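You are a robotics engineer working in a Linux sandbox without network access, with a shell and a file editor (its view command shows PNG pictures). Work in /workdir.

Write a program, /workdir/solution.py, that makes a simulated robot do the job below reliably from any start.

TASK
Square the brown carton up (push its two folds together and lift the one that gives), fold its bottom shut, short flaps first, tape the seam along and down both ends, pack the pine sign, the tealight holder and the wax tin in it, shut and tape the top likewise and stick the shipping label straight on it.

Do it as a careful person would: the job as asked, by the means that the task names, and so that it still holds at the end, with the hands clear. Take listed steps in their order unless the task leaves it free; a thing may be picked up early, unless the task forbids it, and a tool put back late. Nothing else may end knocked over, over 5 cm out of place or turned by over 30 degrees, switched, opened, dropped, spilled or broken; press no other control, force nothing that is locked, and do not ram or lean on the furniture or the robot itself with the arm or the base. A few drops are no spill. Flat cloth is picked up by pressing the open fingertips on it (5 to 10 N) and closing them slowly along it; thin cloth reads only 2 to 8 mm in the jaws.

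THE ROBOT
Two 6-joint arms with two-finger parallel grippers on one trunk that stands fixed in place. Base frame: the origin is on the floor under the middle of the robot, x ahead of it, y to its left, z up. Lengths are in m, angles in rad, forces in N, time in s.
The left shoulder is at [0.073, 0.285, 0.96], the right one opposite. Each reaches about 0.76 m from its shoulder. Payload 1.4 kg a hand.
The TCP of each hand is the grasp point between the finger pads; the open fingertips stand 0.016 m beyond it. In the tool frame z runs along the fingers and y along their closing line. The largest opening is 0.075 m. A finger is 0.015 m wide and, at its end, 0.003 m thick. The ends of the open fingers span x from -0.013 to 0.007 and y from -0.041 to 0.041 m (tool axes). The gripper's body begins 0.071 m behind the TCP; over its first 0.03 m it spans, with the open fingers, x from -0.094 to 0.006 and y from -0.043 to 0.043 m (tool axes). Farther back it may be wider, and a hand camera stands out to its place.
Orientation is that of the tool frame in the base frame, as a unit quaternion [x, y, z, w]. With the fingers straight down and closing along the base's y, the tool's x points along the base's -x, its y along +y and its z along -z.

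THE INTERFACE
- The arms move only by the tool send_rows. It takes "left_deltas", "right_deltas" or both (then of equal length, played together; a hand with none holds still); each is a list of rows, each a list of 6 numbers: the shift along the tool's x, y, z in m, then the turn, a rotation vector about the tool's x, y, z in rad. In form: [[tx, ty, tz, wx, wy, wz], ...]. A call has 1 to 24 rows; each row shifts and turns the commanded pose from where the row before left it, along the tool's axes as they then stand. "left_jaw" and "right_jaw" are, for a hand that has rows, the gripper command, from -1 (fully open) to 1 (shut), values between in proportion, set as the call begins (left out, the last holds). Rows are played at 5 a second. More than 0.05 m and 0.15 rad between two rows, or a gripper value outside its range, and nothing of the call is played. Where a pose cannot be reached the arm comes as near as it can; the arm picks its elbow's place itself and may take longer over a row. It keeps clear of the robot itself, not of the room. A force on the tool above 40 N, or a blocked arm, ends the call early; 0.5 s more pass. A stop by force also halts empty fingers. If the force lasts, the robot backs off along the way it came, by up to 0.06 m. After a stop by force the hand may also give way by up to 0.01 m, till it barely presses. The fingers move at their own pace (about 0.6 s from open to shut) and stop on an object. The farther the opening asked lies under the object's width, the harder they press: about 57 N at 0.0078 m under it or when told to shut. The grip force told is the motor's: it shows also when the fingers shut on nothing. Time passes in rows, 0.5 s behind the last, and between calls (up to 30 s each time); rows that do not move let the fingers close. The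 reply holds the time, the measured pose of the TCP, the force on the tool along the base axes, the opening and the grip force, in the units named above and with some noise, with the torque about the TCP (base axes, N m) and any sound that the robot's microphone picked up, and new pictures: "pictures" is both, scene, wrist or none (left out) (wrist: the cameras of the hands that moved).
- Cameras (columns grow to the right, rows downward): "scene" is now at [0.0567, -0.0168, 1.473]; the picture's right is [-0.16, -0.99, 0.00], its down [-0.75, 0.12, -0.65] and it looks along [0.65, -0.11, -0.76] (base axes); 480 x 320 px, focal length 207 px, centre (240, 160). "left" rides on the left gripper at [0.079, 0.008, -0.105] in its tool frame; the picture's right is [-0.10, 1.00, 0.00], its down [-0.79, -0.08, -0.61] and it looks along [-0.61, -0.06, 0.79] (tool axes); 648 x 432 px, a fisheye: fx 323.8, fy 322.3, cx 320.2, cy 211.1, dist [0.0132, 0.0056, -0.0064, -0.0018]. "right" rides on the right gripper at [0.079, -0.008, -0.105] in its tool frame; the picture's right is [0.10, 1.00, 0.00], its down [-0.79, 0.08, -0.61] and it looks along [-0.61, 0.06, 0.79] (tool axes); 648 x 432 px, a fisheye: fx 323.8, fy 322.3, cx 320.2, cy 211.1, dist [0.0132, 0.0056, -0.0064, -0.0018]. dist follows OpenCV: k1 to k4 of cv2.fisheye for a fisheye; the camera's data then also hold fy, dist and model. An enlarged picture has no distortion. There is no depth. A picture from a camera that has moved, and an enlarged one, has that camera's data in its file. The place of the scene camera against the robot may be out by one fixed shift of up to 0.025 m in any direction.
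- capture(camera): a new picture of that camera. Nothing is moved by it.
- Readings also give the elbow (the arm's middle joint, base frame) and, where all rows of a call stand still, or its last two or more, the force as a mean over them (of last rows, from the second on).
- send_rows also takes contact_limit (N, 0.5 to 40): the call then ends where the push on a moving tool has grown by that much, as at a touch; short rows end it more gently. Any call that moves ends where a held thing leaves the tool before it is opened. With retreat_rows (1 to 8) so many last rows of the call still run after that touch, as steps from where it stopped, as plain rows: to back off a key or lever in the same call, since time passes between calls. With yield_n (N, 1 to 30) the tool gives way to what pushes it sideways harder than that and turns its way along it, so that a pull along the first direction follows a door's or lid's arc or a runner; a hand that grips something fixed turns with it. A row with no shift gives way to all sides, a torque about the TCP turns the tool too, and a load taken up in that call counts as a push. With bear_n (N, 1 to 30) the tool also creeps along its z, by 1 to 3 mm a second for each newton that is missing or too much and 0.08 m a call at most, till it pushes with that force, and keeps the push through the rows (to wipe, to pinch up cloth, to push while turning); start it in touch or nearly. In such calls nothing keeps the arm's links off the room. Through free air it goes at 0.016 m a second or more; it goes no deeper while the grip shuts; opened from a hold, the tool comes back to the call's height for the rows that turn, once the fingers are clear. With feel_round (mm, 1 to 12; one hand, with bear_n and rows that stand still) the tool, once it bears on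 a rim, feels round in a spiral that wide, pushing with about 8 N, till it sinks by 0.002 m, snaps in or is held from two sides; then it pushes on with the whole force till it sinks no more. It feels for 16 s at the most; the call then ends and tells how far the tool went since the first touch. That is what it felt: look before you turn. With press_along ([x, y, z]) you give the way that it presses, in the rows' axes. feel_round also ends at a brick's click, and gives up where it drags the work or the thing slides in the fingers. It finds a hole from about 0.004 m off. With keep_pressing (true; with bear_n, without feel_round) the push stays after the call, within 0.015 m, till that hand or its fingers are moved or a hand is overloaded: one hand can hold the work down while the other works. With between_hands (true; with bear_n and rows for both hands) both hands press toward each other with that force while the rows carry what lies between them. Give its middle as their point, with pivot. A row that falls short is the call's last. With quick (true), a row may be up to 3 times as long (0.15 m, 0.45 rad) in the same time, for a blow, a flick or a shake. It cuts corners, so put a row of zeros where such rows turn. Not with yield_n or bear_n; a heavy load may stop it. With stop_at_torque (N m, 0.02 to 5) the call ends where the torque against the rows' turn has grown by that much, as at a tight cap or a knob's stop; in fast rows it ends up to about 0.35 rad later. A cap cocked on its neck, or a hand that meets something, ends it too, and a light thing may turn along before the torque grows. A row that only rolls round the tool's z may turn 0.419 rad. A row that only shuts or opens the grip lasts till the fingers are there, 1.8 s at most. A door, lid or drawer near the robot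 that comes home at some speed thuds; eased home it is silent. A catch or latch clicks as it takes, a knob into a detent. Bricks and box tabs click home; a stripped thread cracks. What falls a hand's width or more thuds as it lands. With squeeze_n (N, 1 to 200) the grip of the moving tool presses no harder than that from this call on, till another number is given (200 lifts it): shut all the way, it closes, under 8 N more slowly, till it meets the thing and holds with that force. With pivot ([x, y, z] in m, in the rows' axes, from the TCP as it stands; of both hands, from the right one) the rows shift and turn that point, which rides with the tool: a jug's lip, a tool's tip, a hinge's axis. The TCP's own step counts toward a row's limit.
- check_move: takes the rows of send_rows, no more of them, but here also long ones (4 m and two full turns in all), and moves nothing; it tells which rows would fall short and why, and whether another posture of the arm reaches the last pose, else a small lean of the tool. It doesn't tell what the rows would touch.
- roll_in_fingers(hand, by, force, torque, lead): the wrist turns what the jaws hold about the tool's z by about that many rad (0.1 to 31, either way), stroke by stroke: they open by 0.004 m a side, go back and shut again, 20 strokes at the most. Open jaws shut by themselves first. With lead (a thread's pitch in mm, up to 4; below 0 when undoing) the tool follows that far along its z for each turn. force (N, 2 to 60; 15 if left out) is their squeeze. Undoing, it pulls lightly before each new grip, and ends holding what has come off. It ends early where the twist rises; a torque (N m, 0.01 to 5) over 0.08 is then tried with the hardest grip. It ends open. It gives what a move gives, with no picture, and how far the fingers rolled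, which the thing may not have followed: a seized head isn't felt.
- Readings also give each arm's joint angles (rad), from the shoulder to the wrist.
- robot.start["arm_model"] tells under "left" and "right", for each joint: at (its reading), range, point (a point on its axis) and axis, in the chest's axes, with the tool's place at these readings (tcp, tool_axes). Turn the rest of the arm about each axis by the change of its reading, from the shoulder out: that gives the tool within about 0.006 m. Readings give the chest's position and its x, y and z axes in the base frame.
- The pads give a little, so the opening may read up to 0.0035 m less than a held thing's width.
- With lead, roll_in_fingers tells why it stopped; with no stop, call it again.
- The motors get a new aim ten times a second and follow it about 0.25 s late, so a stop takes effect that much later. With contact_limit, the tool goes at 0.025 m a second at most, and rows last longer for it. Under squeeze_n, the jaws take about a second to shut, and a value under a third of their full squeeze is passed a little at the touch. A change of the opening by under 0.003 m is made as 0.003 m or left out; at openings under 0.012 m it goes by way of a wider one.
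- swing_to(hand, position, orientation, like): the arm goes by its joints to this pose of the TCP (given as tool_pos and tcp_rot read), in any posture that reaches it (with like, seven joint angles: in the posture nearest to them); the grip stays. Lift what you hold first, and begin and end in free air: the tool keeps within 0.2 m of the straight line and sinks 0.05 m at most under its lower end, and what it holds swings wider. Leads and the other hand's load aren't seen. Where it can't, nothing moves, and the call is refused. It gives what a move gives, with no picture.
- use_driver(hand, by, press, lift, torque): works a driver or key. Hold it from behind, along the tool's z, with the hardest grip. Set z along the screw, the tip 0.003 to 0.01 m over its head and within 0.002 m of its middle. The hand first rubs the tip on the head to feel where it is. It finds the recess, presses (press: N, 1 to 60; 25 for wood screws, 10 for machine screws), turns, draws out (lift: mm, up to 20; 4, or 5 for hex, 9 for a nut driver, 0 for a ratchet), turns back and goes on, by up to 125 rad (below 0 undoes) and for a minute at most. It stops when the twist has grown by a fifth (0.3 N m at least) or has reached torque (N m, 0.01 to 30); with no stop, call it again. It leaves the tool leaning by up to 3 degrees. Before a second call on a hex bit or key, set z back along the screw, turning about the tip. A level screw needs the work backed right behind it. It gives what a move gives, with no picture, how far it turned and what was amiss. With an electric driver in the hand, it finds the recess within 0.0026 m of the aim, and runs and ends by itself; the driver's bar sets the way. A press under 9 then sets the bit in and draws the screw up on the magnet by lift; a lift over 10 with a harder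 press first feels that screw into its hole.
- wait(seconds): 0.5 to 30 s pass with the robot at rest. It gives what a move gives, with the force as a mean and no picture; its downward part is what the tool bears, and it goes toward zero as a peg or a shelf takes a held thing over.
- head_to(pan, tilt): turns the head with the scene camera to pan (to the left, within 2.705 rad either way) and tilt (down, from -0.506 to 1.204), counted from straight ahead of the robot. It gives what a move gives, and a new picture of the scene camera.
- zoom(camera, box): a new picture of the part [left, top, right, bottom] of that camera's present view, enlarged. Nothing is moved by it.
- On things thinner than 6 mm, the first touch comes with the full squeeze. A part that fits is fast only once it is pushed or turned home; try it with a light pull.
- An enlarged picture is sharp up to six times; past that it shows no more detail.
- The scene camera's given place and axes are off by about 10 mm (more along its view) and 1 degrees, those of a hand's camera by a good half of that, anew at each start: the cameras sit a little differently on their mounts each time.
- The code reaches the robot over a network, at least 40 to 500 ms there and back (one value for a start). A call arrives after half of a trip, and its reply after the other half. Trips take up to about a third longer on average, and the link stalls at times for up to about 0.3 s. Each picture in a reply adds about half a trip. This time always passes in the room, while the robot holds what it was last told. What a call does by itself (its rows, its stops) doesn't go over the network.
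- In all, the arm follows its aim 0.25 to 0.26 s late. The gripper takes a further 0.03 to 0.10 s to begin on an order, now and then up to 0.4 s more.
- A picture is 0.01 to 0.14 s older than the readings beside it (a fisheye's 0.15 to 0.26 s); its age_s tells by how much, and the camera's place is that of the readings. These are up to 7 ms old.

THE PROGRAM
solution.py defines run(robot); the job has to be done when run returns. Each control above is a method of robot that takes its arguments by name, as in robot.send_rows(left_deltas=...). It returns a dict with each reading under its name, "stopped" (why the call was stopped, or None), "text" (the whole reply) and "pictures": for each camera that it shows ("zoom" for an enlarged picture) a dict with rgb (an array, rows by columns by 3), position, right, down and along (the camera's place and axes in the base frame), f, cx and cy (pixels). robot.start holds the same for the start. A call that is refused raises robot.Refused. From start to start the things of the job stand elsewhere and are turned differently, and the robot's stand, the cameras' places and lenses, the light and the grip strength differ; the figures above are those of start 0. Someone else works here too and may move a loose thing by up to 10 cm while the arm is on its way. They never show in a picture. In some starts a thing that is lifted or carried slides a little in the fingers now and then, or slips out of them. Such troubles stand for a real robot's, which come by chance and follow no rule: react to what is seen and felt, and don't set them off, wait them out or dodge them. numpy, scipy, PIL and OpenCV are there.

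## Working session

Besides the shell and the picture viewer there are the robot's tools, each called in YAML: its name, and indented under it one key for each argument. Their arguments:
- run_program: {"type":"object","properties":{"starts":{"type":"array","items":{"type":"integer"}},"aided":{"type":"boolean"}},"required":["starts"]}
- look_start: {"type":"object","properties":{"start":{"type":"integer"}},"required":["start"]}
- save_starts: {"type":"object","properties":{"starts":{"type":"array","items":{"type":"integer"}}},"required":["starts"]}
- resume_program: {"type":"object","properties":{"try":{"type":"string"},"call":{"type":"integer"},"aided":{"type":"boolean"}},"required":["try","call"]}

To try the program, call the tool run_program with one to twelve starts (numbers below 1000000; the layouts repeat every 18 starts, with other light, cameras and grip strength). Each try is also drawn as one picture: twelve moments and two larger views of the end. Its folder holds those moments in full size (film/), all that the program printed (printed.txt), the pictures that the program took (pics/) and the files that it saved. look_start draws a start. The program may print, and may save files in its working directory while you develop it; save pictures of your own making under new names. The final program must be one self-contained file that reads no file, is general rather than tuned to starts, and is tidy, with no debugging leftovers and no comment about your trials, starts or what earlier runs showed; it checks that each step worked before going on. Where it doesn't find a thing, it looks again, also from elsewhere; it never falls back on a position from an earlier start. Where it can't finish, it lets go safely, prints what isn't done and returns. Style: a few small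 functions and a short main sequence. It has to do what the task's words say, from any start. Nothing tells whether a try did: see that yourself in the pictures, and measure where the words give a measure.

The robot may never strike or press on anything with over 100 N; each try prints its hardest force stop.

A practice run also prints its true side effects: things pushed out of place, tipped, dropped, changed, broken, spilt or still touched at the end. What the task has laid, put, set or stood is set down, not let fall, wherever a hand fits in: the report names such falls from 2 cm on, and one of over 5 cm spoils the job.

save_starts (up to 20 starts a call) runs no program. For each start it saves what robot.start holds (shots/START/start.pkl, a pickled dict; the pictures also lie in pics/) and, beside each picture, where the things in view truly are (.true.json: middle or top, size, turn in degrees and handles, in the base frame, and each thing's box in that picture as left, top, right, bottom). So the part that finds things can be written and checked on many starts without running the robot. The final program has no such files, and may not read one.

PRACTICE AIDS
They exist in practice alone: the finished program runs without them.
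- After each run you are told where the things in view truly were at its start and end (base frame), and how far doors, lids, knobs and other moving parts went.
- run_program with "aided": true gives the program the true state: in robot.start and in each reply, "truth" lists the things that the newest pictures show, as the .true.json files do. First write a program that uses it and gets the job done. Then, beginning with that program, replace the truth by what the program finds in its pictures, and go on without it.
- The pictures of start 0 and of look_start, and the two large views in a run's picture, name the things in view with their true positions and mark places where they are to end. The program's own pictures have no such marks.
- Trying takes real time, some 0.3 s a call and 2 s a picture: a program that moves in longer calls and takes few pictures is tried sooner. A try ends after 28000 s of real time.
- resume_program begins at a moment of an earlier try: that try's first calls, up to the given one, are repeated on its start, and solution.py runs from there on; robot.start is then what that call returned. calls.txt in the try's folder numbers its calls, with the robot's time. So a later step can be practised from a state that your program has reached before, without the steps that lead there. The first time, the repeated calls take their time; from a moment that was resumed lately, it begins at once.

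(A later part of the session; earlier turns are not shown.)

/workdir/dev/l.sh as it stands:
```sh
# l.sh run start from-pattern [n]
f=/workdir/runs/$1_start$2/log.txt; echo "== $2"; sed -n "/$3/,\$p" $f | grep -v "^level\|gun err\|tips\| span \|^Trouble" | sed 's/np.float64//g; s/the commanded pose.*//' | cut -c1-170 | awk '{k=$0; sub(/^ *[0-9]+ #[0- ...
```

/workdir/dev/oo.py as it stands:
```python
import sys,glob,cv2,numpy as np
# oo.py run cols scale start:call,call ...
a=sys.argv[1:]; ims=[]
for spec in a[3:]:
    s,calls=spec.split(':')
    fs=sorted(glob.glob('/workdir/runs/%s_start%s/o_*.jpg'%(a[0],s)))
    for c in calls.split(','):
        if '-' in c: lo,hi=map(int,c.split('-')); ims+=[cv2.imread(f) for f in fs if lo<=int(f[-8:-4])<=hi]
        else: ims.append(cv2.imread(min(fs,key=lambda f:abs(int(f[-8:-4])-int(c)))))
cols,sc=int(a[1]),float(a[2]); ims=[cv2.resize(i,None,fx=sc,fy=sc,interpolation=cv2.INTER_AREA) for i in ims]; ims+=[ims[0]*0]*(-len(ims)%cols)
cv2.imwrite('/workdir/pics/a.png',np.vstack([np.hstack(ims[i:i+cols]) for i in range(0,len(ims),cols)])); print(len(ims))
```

run_program:
  starts: [100,101,102,103,104,105,106,107]
  aided: true

```text
start 100: the program ran to its end; ended at 1225 s after 635 calls; force stops 0; side effects: none; picture: runs/180_start100/film.png
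truly, at the start (base frame, m): pine sign middle [0.325, -0.369, 0.764], turned 123.0 degrees; brown carton inside top [0.357, 0.189, 0.818], turned -96.0 degrees; tealight holder middle [0.402, -0.265, 0.775], turned 117.0 degrees; wax tin middle [0.452, -0.349, 0.769], turned 121.0 degrees; shipping label middle [0.493, 0.548, 0.83], turned -93.0 degrees; brown carton left bottom flap middle [0.32, 0.223, 0.748], turned to 0.0 degrees (shut 90.0, open 0.0); brown carton left wall middle [0.405, 0.214, 0.748], turned to 2.0 degrees (shut 90.0, open 0.0); brown carton front bottom flap middle [0.313, 0.194, 0.742], turned to 0.0 degrees (shut 90.0, open 0.0); red work board middle [0.385, -0.334, 0.747], turned 121.0 degrees; brown carton left top flap middle [0.489, 0.205, 0.748], turned to 0.0 degrees (shut 90.0, open 0.0); brown carton front top flap middle [0.49, 0.175, 0.742], turned to 0.0 degrees (shut 90.0, open 0.0); brown carton back bottom flap middle [0.297, 0.045, 0.751], turned to 0.0 degrees (shut 90.0, open 0.0); brown carton back wall middle [0.386, 0.035, 0.751], turned to 178.0 degrees (shut 90.0, open 0.0); brown carton right bottom flap middle [0.298, 0.014, 0.744], turned to -0.0 degrees (shut 90.0, open 0.0); red tape gun middle [0.414, 0.412, 0.784], turned -3.0 degrees; brown carton right wall middle [0.383, 0.005, 0.744], turned to 2.0 degrees (shut 90.0, open 0.0)
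truly, at the end (base frame, m): brown carton middle [0.461, 0.015, 0.792], turned -99.0 degrees; shipping label middle [0.353, 0.022, 0.845], turned 171.0 degrees; red tape gun middle [0.417, 0.413, 0.784], turned -3.0 degrees; black work board middle [0.425, 0.48, 0.747], turned -93.0 degrees; red work board middle [0.385, -0.334, 0.747], turned 121.0 degrees; brown carton left wall middle [0.401, 0.133, 0.792], turned to 90.8 degrees (shut 90.0, open 0.0)
truly, parts that move: brown carton left bottom flap turns from 90 (shut) to 0 (open) degrees: 0 at the start, -44.2 to 172 on the way, 89.7 at the end; brown carton left wall turns from 90 (shut) to 0 (open) degrees: 2 at the start, 2 to 135 on the way, 90.8 at the end; brown carton front bottom flap turns from 90 (shut) to 0 (open) degrees: 0 at the start, -0.9 to 90.7 on the way, 90 at the end; brown carton left top flap turns from 90 (shut) to 0 (open) degrees: 0 at the start, -69.6 to 162.8 on the way, 91.1 at the end; brown carton front top flap turns from 90 (shut) to 0 (open) degrees: 0 at the start, -2.5 to 90.7 on the way, 90.4 at the end; brown carton back bottom flap turns from 90 (shut) to 0 (open) degrees: 0 at the start, -8.5 to 90.6 on the way, 90 at the end; brown carton back wall turns from 90 (shut) to 0 (open) degrees: 178 at the start, 45 to 178 on the way, 89.2 at the end; brown carton right bottom flap turns from 90 (shut) to 0 (open) degrees: -0 at the start, -43.6 to 172 on the way, 89.7 at the end
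DONE to step 16 #634

start 101: the program ran to its end; ended at 475 s after 284 calls; force stops 1, the hardest at 40 N; side effects: goods board was pushed out of place; order carton right is still touched; picture: runs/180_start101/film.png
truly, at the start (base frame, m): pine sign middle [0.487, -0.344, 0.764], turned -94.0 degrees; brown carton inside top [0.356, 0.029, 0.818], turned -97.0 degrees; tealight holder middle [0.362, -0.38, 0.775], turned -100.0 degrees; wax tin middle [0.373, -0.283, 0.769], turned -96.0 degrees; shipping label middle [0.54, 0.426, 0.83], turned -86.0 degrees; brown carton left bottom flap middle [0.319, 0.064, 0.748], turned to 0.0 degrees (shut 90.0, open 0.0); brown carton front bottom flap middle [0.312, 0.035, 0.742], turned to 0.0 degrees (shut 90.0, open 0.0); brown carton back wall middle [0.382, -0.125, 0.751], turned to 178.0 degrees (shut 90.0, open 0.0); brown carton back bottom flap middle [0.294, -0.114, 0.751], turned to 0.0 degrees (shut 90.0, open 0.0); brown carton left wall middle [0.404, 0.054, 0.748], turned to 2.0 degrees (shut 90.0, open 0.0); brown carton back top flap middle [0.47, -0.135, 0.751], turned to 0.0 degrees (shut 90.0, open 0.0); red work board middle [0.418, -0.336, 0.747], turned -96.0 degrees; brown carton left top flap middle [0.488, 0.044, 0.748], turned to 0.0 degrees (shut 90.0, open 0.0); brown carton front top flap middle [0.488, 0.013, 0.742], turned to 0.0 degrees (shut 90.0, open 0.0); red tape gun middle [0.479, 0.281, 0.784], turned 4.0 degrees; carton leaflet middle [0.698, -0.03, 0.873], turned -90.0 degrees
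truly, at the end (base frame, m): brown carton middle [0.428, 0.016, 0.742], turned -90.0 degrees; pine sign middle [0.493, -0.474, 0.764], turned -89.0 degrees; brown carton inside top [0.384, 0.015, 0.819], turned -90.0 degrees; wax tin middle [0.462, -0.037, 0.767], turned -121.0 degrees; shipping label middle [0.54, 0.426, 0.83], turned -86.0 degrees; brown carton left wall middle [0.429, 0.046, 0.749], turned to 2.0 degrees (shut 90.0, open 0.0); brown carton right wall middle [0.428, -0.165, 0.744], turned to 2.0 degrees (shut 90.0, open 0.0); brown carton left bottom flap middle [0.344, 0.046, 0.749], turned to -0.0 degrees (shut 90.0, open 0.0); brown carton right bottom flap middle [0.343, -0.164, 0.744], turned to 0.0 degrees (shut 90.0, open 0.0); brown carton back wall middle [0.428, -0.134, 0.751], turned to 178.0 degrees (shut 90.0, open 0.0); brown carton left top flap middle [0.513, 0.045, 0.749], turned to 0.1 degrees (shut 90.0, open 0.0); brown carton right top flap middle [0.513, -0.165, 0.744], turned to -0.1 degrees (shut 90.0, open 0.0); brown carton front bottom flap middle [0.34, 0.016, 0.742], turned to 0.1 degrees (shut 90.0, open 0.0); brown carton back bottom flap middle [0.339, -0.134, 0.75], turned to 0.4 degrees (shut 90.0, open 0.0); brown carton front top flap middle [0.517, 0.015, 0.742], turned to 0.2 degrees (shut 90.0, open 0.0); brown carton back top flap middle [0.517, -0.135, 0.75], turned to 0.5 degrees (shut 90.0, open 0.0)
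truly, parts that move: brown carton left bottom flap turns from 90 (shut) to 0 (open) degrees: 0 at the start, 0 to 0 on the way, -0 at the end; brown carton front bottom flap turns from 90 (shut) to 0 (open) degrees: 0 at the start, 0 to 0.1 on the way, 0.1 at the end; brown carton back wall turns from 90 (shut) to 0 (open) degrees: 178 at the start, 178 to 178 on the way, 178 at the end; brown carton back bottom flap turns from 90 (shut) to 0 (open) degrees: 0 at the start, 0 to 0.4 on the way, 0.4 at the end; brown carton left wall turns from 90 (shut) to 0 (open) degrees: 2 at the start, 2 to 2 on the way, 2 at the end; brown carton back top flap turns from 90 (shut) to 0 (open) degrees: 0 at the start, 0 to 0.5 on the way, 0.5 at the end; brown carton left top flap turns from 90 (shut) to 0 (open) degrees: 0 at the start, -0.1 to 0.1 on the way, 0.1 at the end; brown carton front top flap turns from 90 (shut) to 0 (open) degrees: 0 at the start, 0 to 0.4 on the way, 0.2 at the end
#206 T square_up: the carton is not square
#282 T square_up>push_folds>push>play>play: the arm was stopped: stopped in row 9 (right hand): the force on the tool passed its limit at 40 N (the readin
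FAILED step 2 #283

start 102: the program ran to its end; ended at 1526 s after 872 calls; force stops 0; side effects: none; picture: runs/180_start102/film.png
truly, at the start (base frame, m): pine sign middle [0.435, -0.473, 0.764], turned 84.0 degrees; brown carton inside top [0.381, -0.048, 0.818], turned -86.0 degrees; tealight holder middle [0.56, -0.44, 0.775], turned 78.0 degrees; wax tin middle [0.548, -0.537, 0.769], turned 82.0 degrees; shipping label middle [0.562, 0.39, 0.83], turned -100.0 degrees; brown carton left bottom flap middle [0.338, -0.02, 0.748], turned to 0.0 degrees (shut 90.0, open 0.0); brown carton front bottom flap middle [0.337, -0.051, 0.742], turned to 0.0 degrees (shut 90.0, open 0.0); brown carton back bottom flap middle [0.347, -0.2, 0.751], turned to 0.0 degrees (shut 90.0, open 0.0); brown carton left wall middle [0.423, -0.014, 0.748], turned to 2.0 degrees (shut 90.0, open 0.0); brown carton back wall middle [0.436, -0.194, 0.751], turned to 178.0 degrees (shut 90.0, open 0.0); brown carton left top flap middle [0.508, -0.008, 0.748], turned to 0.0 degrees (shut 90.0, open 0.0); brown carton front top flap middle [0.514, -0.038, 0.742], turned to 0.0 degrees (shut 90.0, open 0.0); brown carton back top flap middle [0.524, -0.188, 0.751], turned to 0.0 degrees (shut 90.0, open 0.0); red tape gun middle [0.468, 0.264, 0.784], turned -10.0 degrees; red work board middle [0.504, -0.483, 0.747], turned 82.0 degrees; black work board middle [0.486, 0.33, 0.747], turned -100.0 degrees
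truly, at the end (base frame, m): brown carton middle [0.453, 0.02, 0.792], turned -101.0 degrees; shipping label middle [0.347, 0.027, 0.845], turned 168.0 degrees; red work board middle [0.504, -0.483, 0.747], turned 82.0 degrees; black work board middle [0.486, 0.33, 0.747], turned -100.0 degrees; red tape gun middle [0.474, 0.265, 0.784], turned -10.0 degrees; brown carton left wall middle [0.396, 0.136, 0.792], turned to 87.6 degrees (shut 90.0, open 0.0)
truly, parts that move: brown carton left bottom flap turns from 90 (shut) to 0 (open) degrees: 0 at the start, -45.2 to 172 on the way, 89.7 at the end; brown carton front bottom flap turns from 90 (shut) to 0 (open) degrees: 0 at the start, 0 to 90.6 on the way, 90 at the end; brown carton back bottom flap turns from 90 (shut) to 0 (open) degrees: 0 at the start, -9.3 to 90.5 on the way, 90 at the end; brown carton left wall turns from 90 (shut) to 0 (open) degrees: 2 at the start, 2 to 135 on the way, 87.6 at the end; brown carton back wall turns from 90 (shut) to 0 (open) degrees: 178 at the start, 45 to 178 on the way, 92.4 at the end; brown carton left top flap turns from 90 (shut) to 0 (open) degrees: 0 at the start, -70 to 172 on the way, 91.8 at the end; brown carton front top flap turns from 90 (shut) to 0 (open) degrees: 0 at the start, -2.6 to 90.4 on the way, 90.4 at the end; brown carton back top flap turns from 90 (shut) to 0 (open) degrees: 0 at the start, -0.4 to 90.5 on the way, 90.2 at the end
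#341 T seal: the tack does not hold
DONE to step 16 #871

start 103: the program ran to its end; ended at 1459 s after 671 calls; force stops 0; side effects: none; picture: runs/180_start103/film.png
truly, at the start (base frame, m): pine sign middle [0.571, -0.465, 0.764], turned -73.0 degrees; brown carton inside top [0.408, 0.0, 0.818], turned -80.0 degrees; tealight holder middle [0.469, -0.545, 0.775], turned -79.0 degrees; wax tin middle [0.443, -0.451, 0.769], turned -75.0 degrees; shipping label middle [0.629, 0.382, 0.83], turned -92.0 degrees; brown carton back bottom flap middle [0.391, -0.155, 0.751], turned to 0.0 degrees (shut 90.0, open 0.0); brown carton left bottom flap middle [0.363, 0.023, 0.748], turned to 0.0 degrees (shut 90.0, open 0.0); brown carton front bottom flap middle [0.365, -0.008, 0.742], turned to 0.0 degrees (shut 90.0, open 0.0); brown carton back wall middle [0.478, -0.14, 0.751], turned to 178.0 degrees (shut 90.0, open 0.0); brown carton left wall middle [0.447, 0.037, 0.748], turned to 2.0 degrees (shut 90.0, open 0.0); brown carton back top flap middle [0.566, -0.125, 0.751], turned to 0.0 degrees (shut 90.0, open 0.0); brown carton left top flap middle [0.531, 0.052, 0.748], turned to 0.0 degrees (shut 90.0, open 0.0); brown carton front top flap middle [0.54, 0.023, 0.742], turned to 0.0 degrees (shut 90.0, open 0.0); red work board middle [0.504, -0.484, 0.747], turned -75.0 degrees; red tape gun middle [0.553, 0.245, 0.784], turned -2.0 degrees
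truly, at the end (base frame, m): brown carton middle [0.456, -0.022, 0.792], turned -119.0 degrees; shipping label middle [0.363, 0.025, 0.845], turned 150.0 degrees; red work board middle [0.504, -0.484, 0.747], turned -75.0 degrees
truly, parts that move: brown carton back bottom flap turns from 90 (shut) to 0 (open) degrees: 0 at the start, -11.9 to 90.5 on the way, 90 at the end; brown carton left bottom flap turns from 90 (shut) to 0 (open) degrees: 0 at the start, -44.8 to 172 on the way, 89.7 at the end; brown carton front bottom flap turns from 90 (shut) to 0 (open) degrees: 0 at the start, 0 to 90.6 on the way, 90 at the end; brown carton back wall turns from 90 (shut) to 0 (open) degrees: 178 at the start, 45 to 178 on the way, 88.4 at the end; brown carton left wall turns from 90 (shut) to 0 (open) degrees: 2 at the start, 2 to 135 on the way, 91.6 at the end; brown carton back top flap turns from 90 (shut) to 0 (open) degrees: 0 at the start, 0 to 91.1 on the way, 90.5 at the end; brown carton left top flap turns from 90 (shut) to 0 (open) degrees: 0 at the start, -69.9 to 172 on the way, 101.4 at the end; brown carton front top flap turns from 90 (shut) to 0 (open) degrees: 0 at the start, -7.4 to 90.8 on the way, 90.8 at the end
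#497 T seal>shut_long_flaps>tow>carton>find_carton: the carton is not found
DONE to step 16 #670

start 104: the program ran to its end; ended at 1077 s after 567 calls; force stops 0; side effects: none; picture: runs/180_start104/film.png
truly, at the start (base frame, m): pine sign middle [0.267, -0.421, 0.764], turned 57.0 degrees; brown carton inside top [0.285, -0.005, 0.818], turned -90.0 degrees; tealight holder middle [0.394, -0.45, 0.775], turned 51.0 degrees; wax tin middle [0.337, -0.53, 0.769], turned 55.0 degrees; shipping label middle [0.405, 0.357, 0.83], turned -90.0 degrees; brown carton left bottom flap middle [0.245, 0.025, 0.748], turned to 0.0 degrees (shut 90.0, open 0.0); brown carton left wall middle [0.33, 0.025, 0.748], turned to 2.0 degrees (shut 90.0, open 0.0); brown carton front bottom flap middle [0.241, -0.005, 0.742], turned to 0.0 degrees (shut 90.0, open 0.0); brown carton left top flap middle [0.415, 0.025, 0.748], turned to 0.0 degrees (shut 90.0, open 0.0); brown carton front top flap middle [0.419, -0.005, 0.742], turned to 0.0 degrees (shut 90.0, open 0.0); brown carton back bottom flap middle [0.241, -0.155, 0.751], turned to 0.0 degrees (shut 90.0, open 0.0); red work board middle [0.324, -0.462, 0.747], turned 55.0 degrees; brown carton back wall middle [0.33, -0.155, 0.751], turned to 178.0 degrees (shut 90.0, open 0.0); red tape gun middle [0.334, 0.217, 0.784], turned 0.0 degrees; brown carton right bottom flap middle [0.245, -0.185, 0.744], turned to -0.0 degrees (shut 90.0, open 0.0); brown carton right wall middle [0.33, -0.185, 0.744], turned to 2.0 degrees (shut 90.0, open 0.0)
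truly, at the end (base frame, m): brown carton middle [0.437, -0.059, 0.792], turned -87.0 degrees; pine sign middle [0.392, -0.059, 0.757], turned 92.0 degrees; brown carton inside top [0.36, -0.063, 0.748], turned -87.0 degrees; tealight holder middle [0.324, -0.061, 0.764], turned 89.0 degrees; wax tin middle [0.392, -0.055, 0.78], turned 89.0 degrees; shipping label middle [0.405, 0.357, 0.83], turned -90.0 degrees; brown carton left top flap middle [0.354, 0.009, 0.829], turned to 104.9 degrees (shut 90.0, open 0.0); brown carton right top flap middle [0.366, -0.13, 0.829], turned to 104.9 degrees (shut 90.0, open 0.0); brown carton left wall middle [0.353, 0.046, 0.792], turned to 92.2 degrees (shut 90.0, open 0.0); brown carton right wall middle [0.366, -0.167, 0.792], turned to 92.2 degrees (shut 90.0, open 0.0); brown carton back top flap middle [0.283, -0.062, 0.881], turned to 0.5 degrees (shut 90.0, open 0.0); brown carton front top flap middle [0.438, -0.059, 0.881], turned to -1.1 degrees (shut 90.0, open 0.0); brown carton left bottom flap middle [0.354, 0.008, 0.745], turned to 89.7 degrees (shut 90.0, open 0.0); brown carton right bottom flap middle [0.366, -0.129, 0.745], turned to 89.7 degrees (shut 90.0, open 0.0); brown carton back wall middle [0.283, -0.062, 0.792], turned to 87.8 degrees (shut 90.0, open 0.0); brown carton back bottom flap middle [0.321, -0.06, 0.742], turned to 90.0 degrees (shut 90.0, open 0.0)
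truly, parts that move: brown carton left bottom flap turns from 90 (shut) to 0 (open) degrees: 0 at the start, -44.3 to 172 on the way, 89.7 at the end; brown carton left wall turns from 90 (shut) to 0 (open) degrees: 2 at the start, 2 to 135 on the way, 92.2 at the end; brown carton front bottom flap turns from 90 (shut) to 0 (open) degrees: 0 at the start, -1.5 to 90.5 on the way, 90 at the end; brown carton left top flap turns from 90 (shut) to 0 (open) degrees: 0 at the start, -69.5 to 172 on the way, 104.9 at the end; brown carton front top flap turns from 90 (shut) to 0 (open) degrees: 0 at the start, -1.9 to 5.6 on the way, -1.1 at the end; brown carton back bottom flap turns from 90 (shut) to 0 (open) degrees: 0 at the start, -8.5 to 90.4 on the way, 90 at the end; brown carton back wall turns from 90 (shut) to 0 (open) degrees: 178 at the start, 45 to 178 on the way, 87.8 at the end; brown carton right bottom flap turns from 90 (shut) to 0 (open) degrees: -0 at the start, -44 to 172 on the way, 89.7 at the end
#491 T fold_short_flaps: the short flaps do not stay down
#565 T fold_short_flaps: the short flaps do not stay down
FAILED step 12 #566

start 105: the program ran to its end; ended at 1368 s after 652 calls; force stops 0; side effects: none; picture: runs/180_start105/film.png
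truly, at the start (base frame, m): pine sign middle [0.345, -0.432, 0.764], turned 2.0 degrees; brown carton inside top [0.26, -0.012, 0.818], turned -92.0 degrees; tealight holder middle [0.395, -0.552, 0.775], turned -4.0 degrees; wax tin middle [0.297, -0.551, 0.769], turned 0.0 degrees; shipping label middle [0.42, 0.341, 0.83], turned -89.0 degrees; brown carton left wall middle [0.306, 0.016, 0.748], turned to 2.0 degrees (shut 90.0, open 0.0); brown carton left bottom flap middle [0.221, 0.019, 0.748], turned to 0.0 degrees (shut 90.0, open 0.0); brown carton front bottom flap middle [0.216, -0.011, 0.742], turned to 0.0 degrees (shut 90.0, open 0.0); brown carton left top flap middle [0.391, 0.013, 0.748], turned to 0.0 degrees (shut 90.0, open 0.0); brown carton back wall middle [0.299, -0.164, 0.751], turned to 178.0 degrees (shut 90.0, open 0.0); brown carton front top flap middle [0.394, -0.017, 0.742], turned to 0.0 degrees (shut 90.0, open 0.0); brown carton back bottom flap middle [0.211, -0.16, 0.751], turned to 0.0 degrees (shut 90.0, open 0.0); brown carton back top flap middle [0.388, -0.167, 0.751], turned to 0.0 degrees (shut 90.0, open 0.0); red tape gun middle [0.351, 0.2, 0.784], turned 1.0 degrees; carton leaflet middle [0.574, -0.141, 0.873], turned -92.0 degrees; red work board middle [0.345, -0.502, 0.747], turned 0.0 degrees
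truly, at the end (base frame, m): brown carton middle [0.411, -0.06, 0.792], turned -117.0 degrees; shipping label middle [0.318, -0.012, 0.845], turned 152.0 degrees; red work board middle [0.345, -0.502, 0.747], turned 0.0 degrees; label feeder middle [0.446, 0.342, 0.792], turned -89.0 degrees; black work board middle [0.357, 0.268, 0.747], turned -89.0 degrees; red tape gun middle [0.354, 0.204, 0.784], turned 1.0 degrees; brown carton right wall middle [0.295, -0.118, 0.792], turned to 92.1 degrees (shut 90.0, open 0.0); brown carton right top flap middle [0.313, -0.085, 0.832], turned to 101.2 degrees (shut 90.0, open 0.0)
truly, parts that move: brown carton left wall turns from 90 (shut) to 0 (open) degrees: 2 at the start, 2 to 135 on the way, 92.1 at the end; brown carton left bottom flap turns from 90 (shut) to 0 (open) degrees: 0 at the start, -44.4 to 172 on the way, 89.7 at the end; brown carton front bottom flap turns from 90 (shut) to 0 (open) degrees: 0 at the start, 0 to 90.5 on the way, 90 at the end; brown carton left top flap turns from 90 (shut) to 0 (open) degrees: 0 at the start, -69.8 to 172 on the way, 99.3 at the end; brown carton back wall turns from 90 (shut) to 0 (open) degrees: 178 at the start, 45 to 178 on the way, 87.9 at the end; brown carton front top flap turns from 90 (shut) to 0 (open) degrees: 0 at the start, -2.1 to 90.6 on the way, 90.6 at the end; brown carton back bottom flap turns from 90 (shut) to 0 (open) degrees: 0 at the start, -7.4 to 90.4 on the way, 90 at the end; brown carton back top flap turns from 90 (shut) to 0 (open) degrees: 0 at the start, -0.7 to 90.6 on the way, 90.4 at the end
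#325 T turn_to>lay_down: the carton has slipped from between the hands
DONE to step 16 #651

start 106: the program ran to its end; ended at 1487 s after 744 calls; force stops 0; side effects: none; picture: runs/180_start106/film.png
truly, at the start (base frame, m): pine sign middle [0.4, -0.382, 0.764], turned 99.0 degrees; brown carton inside top [0.244, 0.075, 0.818], turned -77.0 degrees; tealight holder middle [0.513, -0.317, 0.775], turned 93.0 degrees; wax tin middle [0.525, -0.414, 0.769], turned 97.0 degrees; shipping label middle [0.441, 0.447, 0.83], turned -85.0 degrees; brown carton left wall middle [0.28, 0.115, 0.748], turned to 2.0 degrees (shut 90.0, open 0.0); brown carton left bottom flap middle [0.197, 0.095, 0.748], turned to 0.0 degrees (shut 90.0, open 0.0); brown carton back bottom flap middle [0.235, -0.081, 0.751], turned to 0.0 degrees (shut 90.0, open 0.0); brown carton back wall middle [0.322, -0.06, 0.751], turned to 178.0 degrees (shut 90.0, open 0.0); brown carton front bottom flap middle [0.201, 0.065, 0.742], turned to 0.0 degrees (shut 90.0, open 0.0); brown carton left top flap middle [0.363, 0.134, 0.748], turned to 0.0 degrees (shut 90.0, open 0.0); brown carton front top flap middle [0.373, 0.106, 0.742], turned to 0.0 degrees (shut 90.0, open 0.0); brown carton back top flap middle [0.408, -0.04, 0.751], turned to 0.0 degrees (shut 90.0, open 0.0); carton leaflet middle [0.578, -0.021, 0.873], turned -90.0 degrees; red tape gun middle [0.382, 0.302, 0.784], turned 5.0 degrees; red work board middle [0.469, -0.373, 0.747], turned 97.0 degrees
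truly, at the end (base frame, m): brown carton middle [0.408, 0.0, 0.792], turned -116.0 degrees; shipping label middle [0.309, 0.035, 0.845], turned 153.0 degrees; black work board middle [0.383, 0.37, 0.747], turned -85.0 degrees; red tape gun middle [0.386, 0.302, 0.784], turned 6.0 degrees; red work board middle [0.469, -0.373, 0.747], turned 97.0 degrees; brown carton left wall middle [0.387, 0.132, 0.792], turned to 91.8 degrees (shut 90.0, open 0.0)
truly, parts that move: brown carton left wall turns from 90 (shut) to 0 (open) degrees: 2 at the start, 2 to 135 on the way, 91.8 at the end; brown carton left bottom flap turns from 90 (shut) to 0 (open) degrees: 0 at the start, -44.4 to 172 on the way, 89.7 at the end; brown carton back bottom flap turns from 90 (shut) to 0 (open) degrees: 0 at the start, -5.4 to 90.5 on the way, 90 at the end; brown carton back wall turns from 90 (shut) to 0 (open) degrees: 178 at the start, 45 to 178 on the way, 88.2 at the end; brown carton front bottom flap turns from 90 (shut) to 0 (open) degrees: 0 at the start, -1.5 to 90.5 on the way, 90 at the end; brown carton left top flap turns from 90 (shut) to 0 (open) degrees: 0 at the start, -69.8 to 172 on the way, 98 at the end; brown carton front top flap turns from 90 (shut) to 0 (open) degrees: 0 at the start, -2.5 to 90.7 on the way, 90.7 at the end; brown carton back top flap turns from 90 (shut) to 0 (open) degrees: 0 at the start, -0.5 to 90.6 on the way, 90.5 at the end
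#180 T turn_to>stand_up: the flap is not between the fingers
#659 T move_gun>put_gun>set_down>travel>play>play: the arm was stopped: stopped in row 16 (left hand): the held thing left the tool; the commanded pose is now th
DONE to step 16 #743

start 107: the program ran to its end; ended at 1271 s after 658 calls; force stops 0; side effects: none; picture: runs/180_start107/film.png
truly, at the start (base frame, m): pine sign middle [0.493, -0.445, 0.764], turned -91.0 degrees; brown carton inside top [0.297, 0.006, 0.818], turned -79.0 degrees; tealight holder middle [0.371, -0.49, 0.775], turned -97.0 degrees; wax tin middle [0.376, -0.392, 0.769], turned -93.0 degrees; shipping label middle [0.464, 0.365, 0.83], turned -91.0 degrees; brown carton left bottom flap middle [0.252, 0.028, 0.748], turned to 0.0 degrees (shut 90.0, open 0.0); brown carton left wall middle [0.335, 0.045, 0.748], turned to 2.0 degrees (shut 90.0, open 0.0); brown carton front bottom flap middle [0.254, -0.002, 0.742], turned to 0.0 degrees (shut 90.0, open 0.0); brown carton left top flap middle [0.418, 0.061, 0.748], turned to 0.0 degrees (shut 90.0, open 0.0); brown carton front top flap middle [0.428, 0.032, 0.742], turned to 0.0 degrees (shut 90.0, open 0.0); brown carton back bottom flap middle [0.283, -0.149, 0.751], turned to 0.0 degrees (shut 90.0, open 0.0); brown carton back wall middle [0.37, -0.132, 0.751], turned to 178.0 degrees (shut 90.0, open 0.0); red tape gun middle [0.39, 0.226, 0.784], turned -1.0 degrees; brown carton right bottom flap middle [0.292, -0.178, 0.744], turned to -0.0 degrees (shut 90.0, open 0.0); brown carton right wall middle [0.376, -0.162, 0.744], turned to 2.0 degrees (shut 90.0, open 0.0); brown carton back top flap middle [0.457, -0.115, 0.751],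 turned to 0.0 degrees (shut 90.0, open 0.0)
truly, at the end (base frame, m): brown carton middle [0.459, -0.015, 0.792], turned -99.0 degrees; shipping label middle [0.356, -0.007, 0.845], turned 170.0 degrees; red work board middle [0.424, -0.442, 0.747], turned -93.0 degrees; black work board middle [0.398, 0.294, 0.747], turned -91.0 degrees; label feeder middle [0.491, 0.364, 0.792], turned -91.0 degrees; red tape gun middle [0.387, 0.226, 0.784], turned -2.0 degrees
truly, parts that move: brown carton left bottom flap turns from 90 (shut) to 0 (open) degrees: 0 at the start, -44.2 to 172 on the way, 89.7 at the end; brown carton left wall turns from 90 (shut) to 0 (open) degrees: 2 at the start, 2 to 135 on the way, 90.2 at the end; brown carton front bottom flap turns from 90 (shut) to 0 (open) degrees: 0 at the start, 0 to 90.9 on the way, 90 at the end; brown carton left top flap turns from 90 (shut) to 0 (open) degrees: 0 at the start, -70.2 to 167.6 on the way, 93.5 at the end; brown carton front top flap turns from 90 (shut) to 0 (open) degrees: 0 at the start, -2.5 to 91.1 on the way, 90.6 at the end; brown carton back bottom flap turns from 90 (shut) to 0 (open) degrees: 0 at the start, -7.6 to 90.8 on the way, 90 at the end; brown carton back wall turns from 90 (shut) to 0 (open) degrees: 178 at the start, 45 to 178 on the way, 89.8 at the end; brown carton right bottom flap turns from 90 (shut) to 0 (open) degrees: -0 at the start, -43.8 to 172 on the way, 89.7 at the end
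#340 T turn_to>lay_down: the carton has slipped from between the hands
DONE to step 16 #657
```

```bash
cd /workdir; sh dev/l.sh 180 101 "STEP 0" 70
```

```text
== 101
   0 #0 STEP 0 finding the things
   6 #8 BOX 0 (0.395 0.044) y-7 a2 ?
   6 #13 BOX 0 (0.398 0.035) y-6 a2 ?
gauge 24 0.81 [[0.1, -0.7, -0.2, 1.1, -0.7, 1.3], [0.4, -0.6, 0.1, 3.6, -0.3, 1.7]] [[5.0, 15.0, 2.0], [15.0, 13.0, 3.0]]
 169 #98 BOX 0 (0.398 0.021) y-6 a2 ?
 169 #102 STEP 1 laying the tape gun aside
 169 #103 > pick_gun
 201 #117 STEP 2 squaring the carton up
 201 #118 > lay_out
 214 #126 BOX 0 (0.390 0.055) y0 a2
 214 #126 > push_folds
 228 #135 BOX 0 (0.390 0.029) y2 a2
 228 #135 > lay_out
 228 #135 > push_folds
 244 #144 BOX 0 (0.391 0.008) y-1 a2
 244 #144 > lay_out
 244 #144 > push_folds
 259 #153 BOX 0 (0.392 -0.011) y-1 a2
 259 #153 > lay_out
 259 #153 > push_folds
 274 #162 BOX 0 (0.395 -0.029) y-1 a2
 274 #162 > lay_out
 274 #162 > push_folds
 289 #171 BOX 0 (0.394 -0.047) y-1 a2
 289 #171 > lay_out
 289 #171 > push_folds
 306 #180 BOX 0 (0.394 -0.063) y-1 a2
 306 #180 > lay_out
 306 #180 > push_folds
 322 #189 BOX 0 (0.397 -0.081) y-1 a2
 322 #189 > lay_out
 322 #189 > push_folds
 338 #198 BOX 0 (0.399 -0.099) y-1 a2
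 338 #198 > lay_out
 338 #198 > push_folds
#206 T square_up: the carton is not square
 354 #207 > let_go
 363 #215 BOX 0 (0.403 -0.121) y-2 a2
 363 #217 > lay_out
 382 #226 BOX 0 (0.408 0.033) y-2 a2 TRUE 0 (0.404 -0.114) y-2 a2 Q 0.83 0.10 0.64
 382 #227 BOX 0 (0.400 -0.117) y-1 a7 TRUE 0 (0.404 -0.114) y-2 a2
 382 #228 BOX 0 (0.401 -0.113) y-2 a7 TRUE 0 (0.404 -0.114) y-2 a2
 386 #230 BOX 0 (0.401 -0.116) y-2 a7 TRUE 0 (0.404 -0.114) y-2 a2
 395 #235 BOX 0 (0.425 0.019) y2 a2
 404 #243 > push_folds
 427 #256 > lay_out
 439 #264 > push_folds
 463 #277 > lay_out
 463 #277 > push_folds
#282 T square_up>push_folds>push>play>play: the arm was stopped: stopped in row 9 (right hand): the force on the tool passed its limit at 40 N (the readin
FAILED step 2 #283
```

```bash
cd /workdir; cat src/e_square.py
```

```text
# ---------------------------------------------------------------- squaring up

# The pushes that open the flat carton: skew, force, and the least and the most that the hands may close in by.
FIRST_PUSHES = ((FLAT, 9, -1, 0.012), (9, 12, -1, 0.012), (11, 17, -1, 0.012), (13, 20, -1, 0.012), (28, 19, 0.004, 0.03), (45, 13, 0.006, 1))


def aimed(box, ahead=0, aside=0, spin=0):
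    """Fingers down, then pointed ahead and to the left by so many degrees."""
    return box.axes @ turn(AHEAD, aside) @ turn(LEFT, -ahead) @ down(spin)


def approach(arms, look, poses, **how):
    """Bring hands to their poses before a thing, and follow it if it has been moved meanwhile."""
    thing = look()
    for limit in (0.015, 0.02, 0.025, 0.025):
        arms.travel(**poses(thing), **how)
        thing = look()
        if all(norm(pose.point - arms.aim(hand).point) < limit for hand, pose in poses(thing).items()):
            return thing
    raise Trouble('it does not stay in its place')


def board_gaps(arms, box):
    corners = box.corners() * [1, 1, 0] + (TABLE + 0.007) * UP
    return [arms.things[name].gap(corners).min() for name in ('black board', 'red board', 'leaflet')]


def fold_room(arms, box):
    """How much room the flat carton has, and the hands on the table beside its folds."""
    beside = box.foot + np.outer([HALF_LENGTH + 0.03, -0.295], box.along) + 0.007 * UP
    gaps = [arms.things[name].gap(beside).min() for name in ('black board', 'red board')]
    hands = {hand: [Pose(point - 0.017 * SIDE[hand] * box.along - 0.012 * box.across, aimed(box, 0, lean))]
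             for hand, point, lean in zip(SIDE, beside, (-22, 43))}
    return min(0.015, *gaps, *board_gaps(arms, box), arms.room(['carton'], **hands) + 0.01)


def lay_out(arms, eyes):
    """Drag the flat carton to the nearest place where both folds are free and in easy reach."""
    def hands(box, height=0.0, force=0.0):
        axes = {hand: aimed(box, np.interp(box.foot[0], [0.33, 0.45], [3, 18]), -15 * SIDE[hand]) for hand in SIDE}
        return {hand: Pose(box.foot + ahead * box.across + s * box.along + (0.008 + height) * UP, axes[hand], -force * UP)
                for hand, s in (('left', 0.05), ('right', -0.2))}

    def at(x, y):
        return box._replace(foot=on_table([x, y]), yaw=0)

    box = eyes.box
    goal = at(*best(lambda *place: fold_room(arms, at(*place)) - 0.02 * norm(at(*place).foot - eyes.site),
                    eyes.site[0] + np.arange(-0.01, 0.05, 0.01), np.arange(-0.1, 0.2, 0.005)))
    ahead = max(0, 0.335 - min(box.foot[0], goal.foot[0]))
    for _ in range(4):
        if abs(box.foot[0] - goal.foot[0]) < 0.03 and abs(box.yaw) < 9 and fold_room(arms, box) > fold_room(arms, goal) - 0.008:
            return
        box = approach(arms, eyes.carton_place, lambda box: hands(box, 0.035), opening=0)
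        arms.move(step=0.012, rest=1, **in_step(hands(box), hands(box, 0, 8), hands(goal, 0, 8)))
        for _ in range(2):
            for hand in SIDE:
                arms.trim(hand, AHEAD, LEFT)
            arms.move(rest=1, **hands(goal, 0, 8))
        arms.move(step=0.015, **in_step(hands(goal, 0, 2), hands(goal, 0.05)))
        box = eyes.carton(foot=goal.foot, yaw=0)


def push_folds(arms, eyes, slant):
    """Push the two folds together and lift the one that gives, till the carton leans the other way.
    Lying flat, it opens only when pushed just between its layers: one right finger rests on the table,
    and the hand's slant sets the edge of the other at that height."""
    def hands(box, skew, force=0.0, lean=22, out=0.0, height=0.0, press=0.0):
        box = box._replace(foot=box.foot - 0.012 * box.across)
        fixed, gives = box.foot + HALF_LENGTH * box.along + CARD * UP, box.fold(skew)
        way, ahead = unit(gives - fixed), np.interp(skew, [20, 70], [0, 12])
        return dict(left=Pose(fixed + out * box.along + (level['left'] + height) * UP, aimed(box, ahead, -lean),
                              force * way * [1, 1, 0.3] - press * UP, TIP - 0.003 * LEFT),
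                    right=Pose(gives - out * box.along + (level['right'] + height) * UP, aimed(box, ahead, slant),
                               -force * way - press * UP, TIP + 0.0065 * LEFT))

    def push(*stages, step=0.006, rest=2):
        arms.move(step=step, rest=rest, **in_step(*(hands(box, *stage) for stage in stages)))
        return arms.span()

    def release(skew, lean):
        arms.move(step=0.012, **in_step(*(hands(box, a, 0, lean) for a in np.linspace(skew, start, 5)), hands(box, start, 0, lean, 0.025, 0.05)))

    flat = eyes.box.skew < 15
    start, slant, level = (FLAT, slant, dict(left=0, right=0)) if flat else (eyes.box.skew, 10, dict(left=0, right=-0.02))
    box = approach(arms, eyes.carton_place, lambda box: hands(box, start, 0, 22, 0.013, 0.03), opening=dict(left=0, right=0.007))
    push((start, 0, 22, 0.013, -0.007), rest=1)
    level = {hand: level[hand] - 0.007 - arms.lag(hand)[2] * (flat or hand == 'left') for hand in SIDE}  # DEV print('level', level, arms.gap('right'))
    span = push((start, 0, 22, 0.013, 0, 2.5 * flat), (start, 0, 22, -0.003, 0, 2.5 * flat), (start, 5, 22, -0.003, 0, 2.5 * flat))
    for skew, force, least, most in FIRST_PUSHES if flat else ((start, 8, -1, 1), (max(45, start), 11, -1, 1)):
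        span, before = push((skew, force)), span  # DEV log(arms, 'span %d %d %.1f %.1f %s %s' % (skew, force, 1000 * span, 1000 * (before - span), fmt(1000 * arms.lag('left')), fmt(1000 * arms.lag('right'))))
        if not least < before - span < most:
            push((skew, 6))
            return release(skew, 22)
    box = eyes.carton(skew=45)
    level['left'] += 0.006
    push((60, 8), (74, 6, 26), rest=0)
    box = box._replace(foot=box.foot + min(0, leaning_place(arms, box) - box.foot[1]) * box.along)
    push((76, 6, 27), step=0.01)
    box = eyes.carton(foot=box.foot + arms.lag('right') * [0, -1, 0], skew=76)
    if box.skew < 50:
        return arms.withdraw(*SIDE, by=0.06)
    level['left'] = arms.where('left')[2] - TABLE - CARD
    push((80, 5, 29), (90, 4, 35), (100, 4, 42), (110, 4, 50), (124, 4, 55), rest=15)
    start = 60
    release(124, 45)
    eyes.foresee(skew=75)


def at_fold(hand, box, style, out=0.0, height=0.0, force=0.0):
    """The shut fingers at the lying carton's lower fold; style: how far they point ahead and inward."""
    outward, axes = SIDE[hand] * box.along, aimed(box, style[0], -SIDE[hand] * style[1])
    return Pose(box.foot + (HALF_LENGTH + CARD + out) * outward + (0.006 + height) * UP, axes, -force * outward)


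def room_at_fold(arms, hand, box):
    return min(0.02, arms.room(['carton'], **{hand: [at_fold(hand, box, (10, 48), out, 0.015 + out / 2) for out in (0, 0.04, 0.08)]}))


def leaning_place(arms, box):
    """How far to the side the carton is leant over: where both hands have room beside it."""
    def merit(y):
        return sum(room_at_fold(arms, hand, box._replace(foot=on_table([box.foot[0], y]))) for hand in SIDE) - 0.02 * y

    return max(np.arange(-0.09, 0.06, 0.01), key=merit)


def press_over(arms, eyes):
    """Lean the carton over as far as its folds go, from where it springs back to square.
    The right fingers sit astride the upper fold and bear down on it, so that the carton does not slide."""
    def astride(box, skew, force=0.0, rest=90):
        slant, moment = np.interp(skew, [60, 139], [40, 20]), 0.55 * np.clip((skew - rest) / 48, 0, 1)
        push = (moment / 0.15 + force * cos(skew)) / sin(skew) * box.along - force * UP
        point = box.fold(skew) + (0.04 * sin(skew + slant) - CARD) / sin(skew) * box.along + CARD * UP
        return Pose(point, aimed(box, 8, slant), push if force else ZERO, TIP + 0.02 * LEFT)

    def stop(box, *how):
        return at_fold('left', box, (10, 48), *how)

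    box = approach(arms, eyes.carton_place, lambda box: dict(left=stop(box, 0.02, 0.02), right=astride(box, box.skew).back(0.055)), opening=dict(left=0, right=0.04))
    arms.move(step=0.007, rest=1, left=stop(box, 0.002), right=astride(box, box.skew).back(-0.002))
    arms.move(step=0.007, **in_step(*(dict(left=stop(box, 0, 0, 1), right=astride(box, skew, 6, box.skew)) for skew in np.linspace(box.skew, 105, 4))))
    arms.move(step=0.015, left=[stop(box, 0.05, 0.02), stop(box, 0.11, 0.05)])
    arms.move(step=0.007, rest=10, right=[astride(box, skew, 6, box.skew) for skew in (115, 127, 139)])
    arms.move(step=0.01, right=[astride(box, skew, 5) for skew in (125, 112, 104)] + [astride(box, 96), astride(box, 92).back(0.07)])
    eyes.foresee(skew=90)


def square_up(arms, eyes):
    for slant in (38, 33, 43, 38, 28, 48, 35, 41, 38):
        skew = eyes.carton().skew
        if abs(skew - 90) < 8:
            return
        if skew < 15:
            lay_out(arms, eyes)
        if skew < 55:
            push_folds(arms, eyes, slant)
        else:
            press_over(arms, eyes)
    raise Trouble('the carton is not square')
```

```bash
cd /workdir; grep -n "level\|span" runs/180_start101/log.txt | cut -c1-130 | sed 's/np.float64//g' | head -36; python3 dev/oo.py 180 4 1 101:126-235 >/dev/null; grep -h "level" runs/18*_*/log.txt runs/17*/log.txt runs/16[28]*/log.txt | wc -l; for d in runs/180_* runs/173_* runs/168_* runs/162_*; do echo -n "$(basename $d):$(grep -c '> push_folds' $d/log.txt) "; done
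```

```text
14:level {'left': (-0.0004196548609690593), 'right': (0.015577712269994722)} 0.0053
15: 223 #132 span 2 9 315.4 32.7 (-1 25 -10) (5 -21 -9)
19:level {'left': (-0.0005773367929821022), 'right': (0.02425024851261915)} 0.0049
20: 240 #141 span 2 9 316.0 27.4 (-9 20 -9) (4 -25 -8)
24:level {'left': (-0.0005078119023212918), 'right': (0.036100396772427275)} 0.0049
25: 255 #150 span 2 9 315.1 32.4 (-5 30 -13) (2 -17 -6)
29:level {'left': (-0.0005619018493593303), 'right': (0.03689665878498139)} 0.0046
30: 270 #159 span 2 9 318.0 18.9 (-6 20 -9) (-2 -25 -9)
34:level {'left': (-0.0003554976785723413), 'right': (0.03450532598441947)} 0.0053
35: 285 #168 span 2 9 314.5 27.4 (-3 19 -9) (0 -29 -9)
39:level {'left': (-0.0003040981788132663), 'right': (0.04219685648275618)} 0.0049
40: 301 #177 span 2 9 329.1 18.5 (0 18 -8) (2 -16 -4)
44:level {'left': (-0.0003810847969328785), 'right': (0.013291224502370531)} 0.0056
45: 317 #186 span 2 9 314.0 28.8 (-2 18 -8) (5 -29 -15)
49:level {'left': (-0.00039185628545656496), 'right': (0.015276176307344465)} 0.0056
50: 333 #195 span 2 9 315.1 30.9 (-4 21 -9) (5 -25 -15)
54:level {'left': (-9.088534710876509e-05), 'right': (0.014328814270893615)} 0.0056
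55: 349 #204 span 2 9 309.7 31.9 (-5 23 -10) (5 -29 -16)
67:level {'left': (-0.00040209409420132684), 'right': (0.0004240698695444694)} 0.0059
68: 414 #249 span 2 9 352.0 1.7 (-4 4 -2) (0 -4 -3)
69: 416 #250 span 9 12 349.6 2.5 (-4 4 -2) (-1 -4 6)
70: 418 #251 span 11 17 346.6 2.9 (-4 6 -3) (-1 -5 5)
71: 419 #252 span 13 20 344.6 2.0 (-3 7 -3) (0 -6 5)
72: 421 #253 span 28 19 343.7 0.9 (-4 7 -3) (2 3 8)
75:level {'left': (-0.0005737422226533779), 'right': (-0.0007955374534216403)} 0.0059
76: 450 #270 span 2 9 352.2 1.8 (-5 3 -2) (-1 -4 -4)
77: 452 #271 span 9 12 349.2 3.0 (-4 4 -2) (1 -5 7)
78: 453 #272 span 11 17 346.2 3.0 (-4 6 -3) (1 -6 6)
79: 454 #273 span 13 20 343.9 2.4 (-5 7 -3) (-1 -6 4)
80: 457 #274 span 28 19 343.5 0.4 (-5 7 -4) (2 3 7)
83:level {'left': (-0.0005343911272225272), 'right': (0.0006758346122005604)} 0.0059
46
180_start100:1 180_start101:12 180_start102:1 180_start103:1 180_start104:1 180_start105:1 180_start106:1 180_start107:1 173_start0:1 173_start1:1 173_start11:1 173_start14:1 173_start17:1 173_start7:1 168_start1:1 168_start11:1 168_start12:1 168_start13:1 168_start14:1 168_start2:1 168_start5:1 168_start7:1 162_start1:1 162_start10:2 162_start14:1 162_start15:2 162_start2:1 162_start5:4 162_start7:1 162_start8:1 
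```

```bash
cd /workdir; sh dev/l.sh 173 11 "STEP 2" 5; grep -m2 "level\|span" runs/173_start11/log.txt | sed 's/np.float64//g'; ls runs/180_start101/o_* | head -30 | xargs -n1 basename | tr '\n' ' '; python3 dev/oo.py 180 3 1 101:118,126,128,133,135,198
```

```text
== 11
 213 #118 STEP 2 squaring the carton up
 213 #119 > lay_out
 228 #127 BOX 0 (0.392 0.059) y-0 a2
 228 #127 > push_folds
 247 #139 BOX 0 (0.395 0.049) y-0 a54
level {'left': (0.0003382019467205238), 'right': (0.01289839509166358)} 0.0054
 237 #133 span 2 9 347.5 1.2 (-5 6 -4) (4 -7 1)
o_0008.jpg o_0009.jpg o_0013.jpg o_0014.jpg o_0098.jpg o_0099.jpg o_0100.jpg o_0101.jpg o_0102.jpg o_0103.jpg o_0104.jpg o_0106.jpg o_0117.jpg o_0118.jpg o_0119.jpg o_0121.jpg o_0126.jpg o_0127.jpg o_0129.jpg o_0135.jpg o_0136.jpg o_0138.jpg o_0144.jpg o_0145.jpg o_0147.jpg o_0153.jpg o_0154.jpg o_0156.jpg o_0162.jpg o_0163.jpg 6
```

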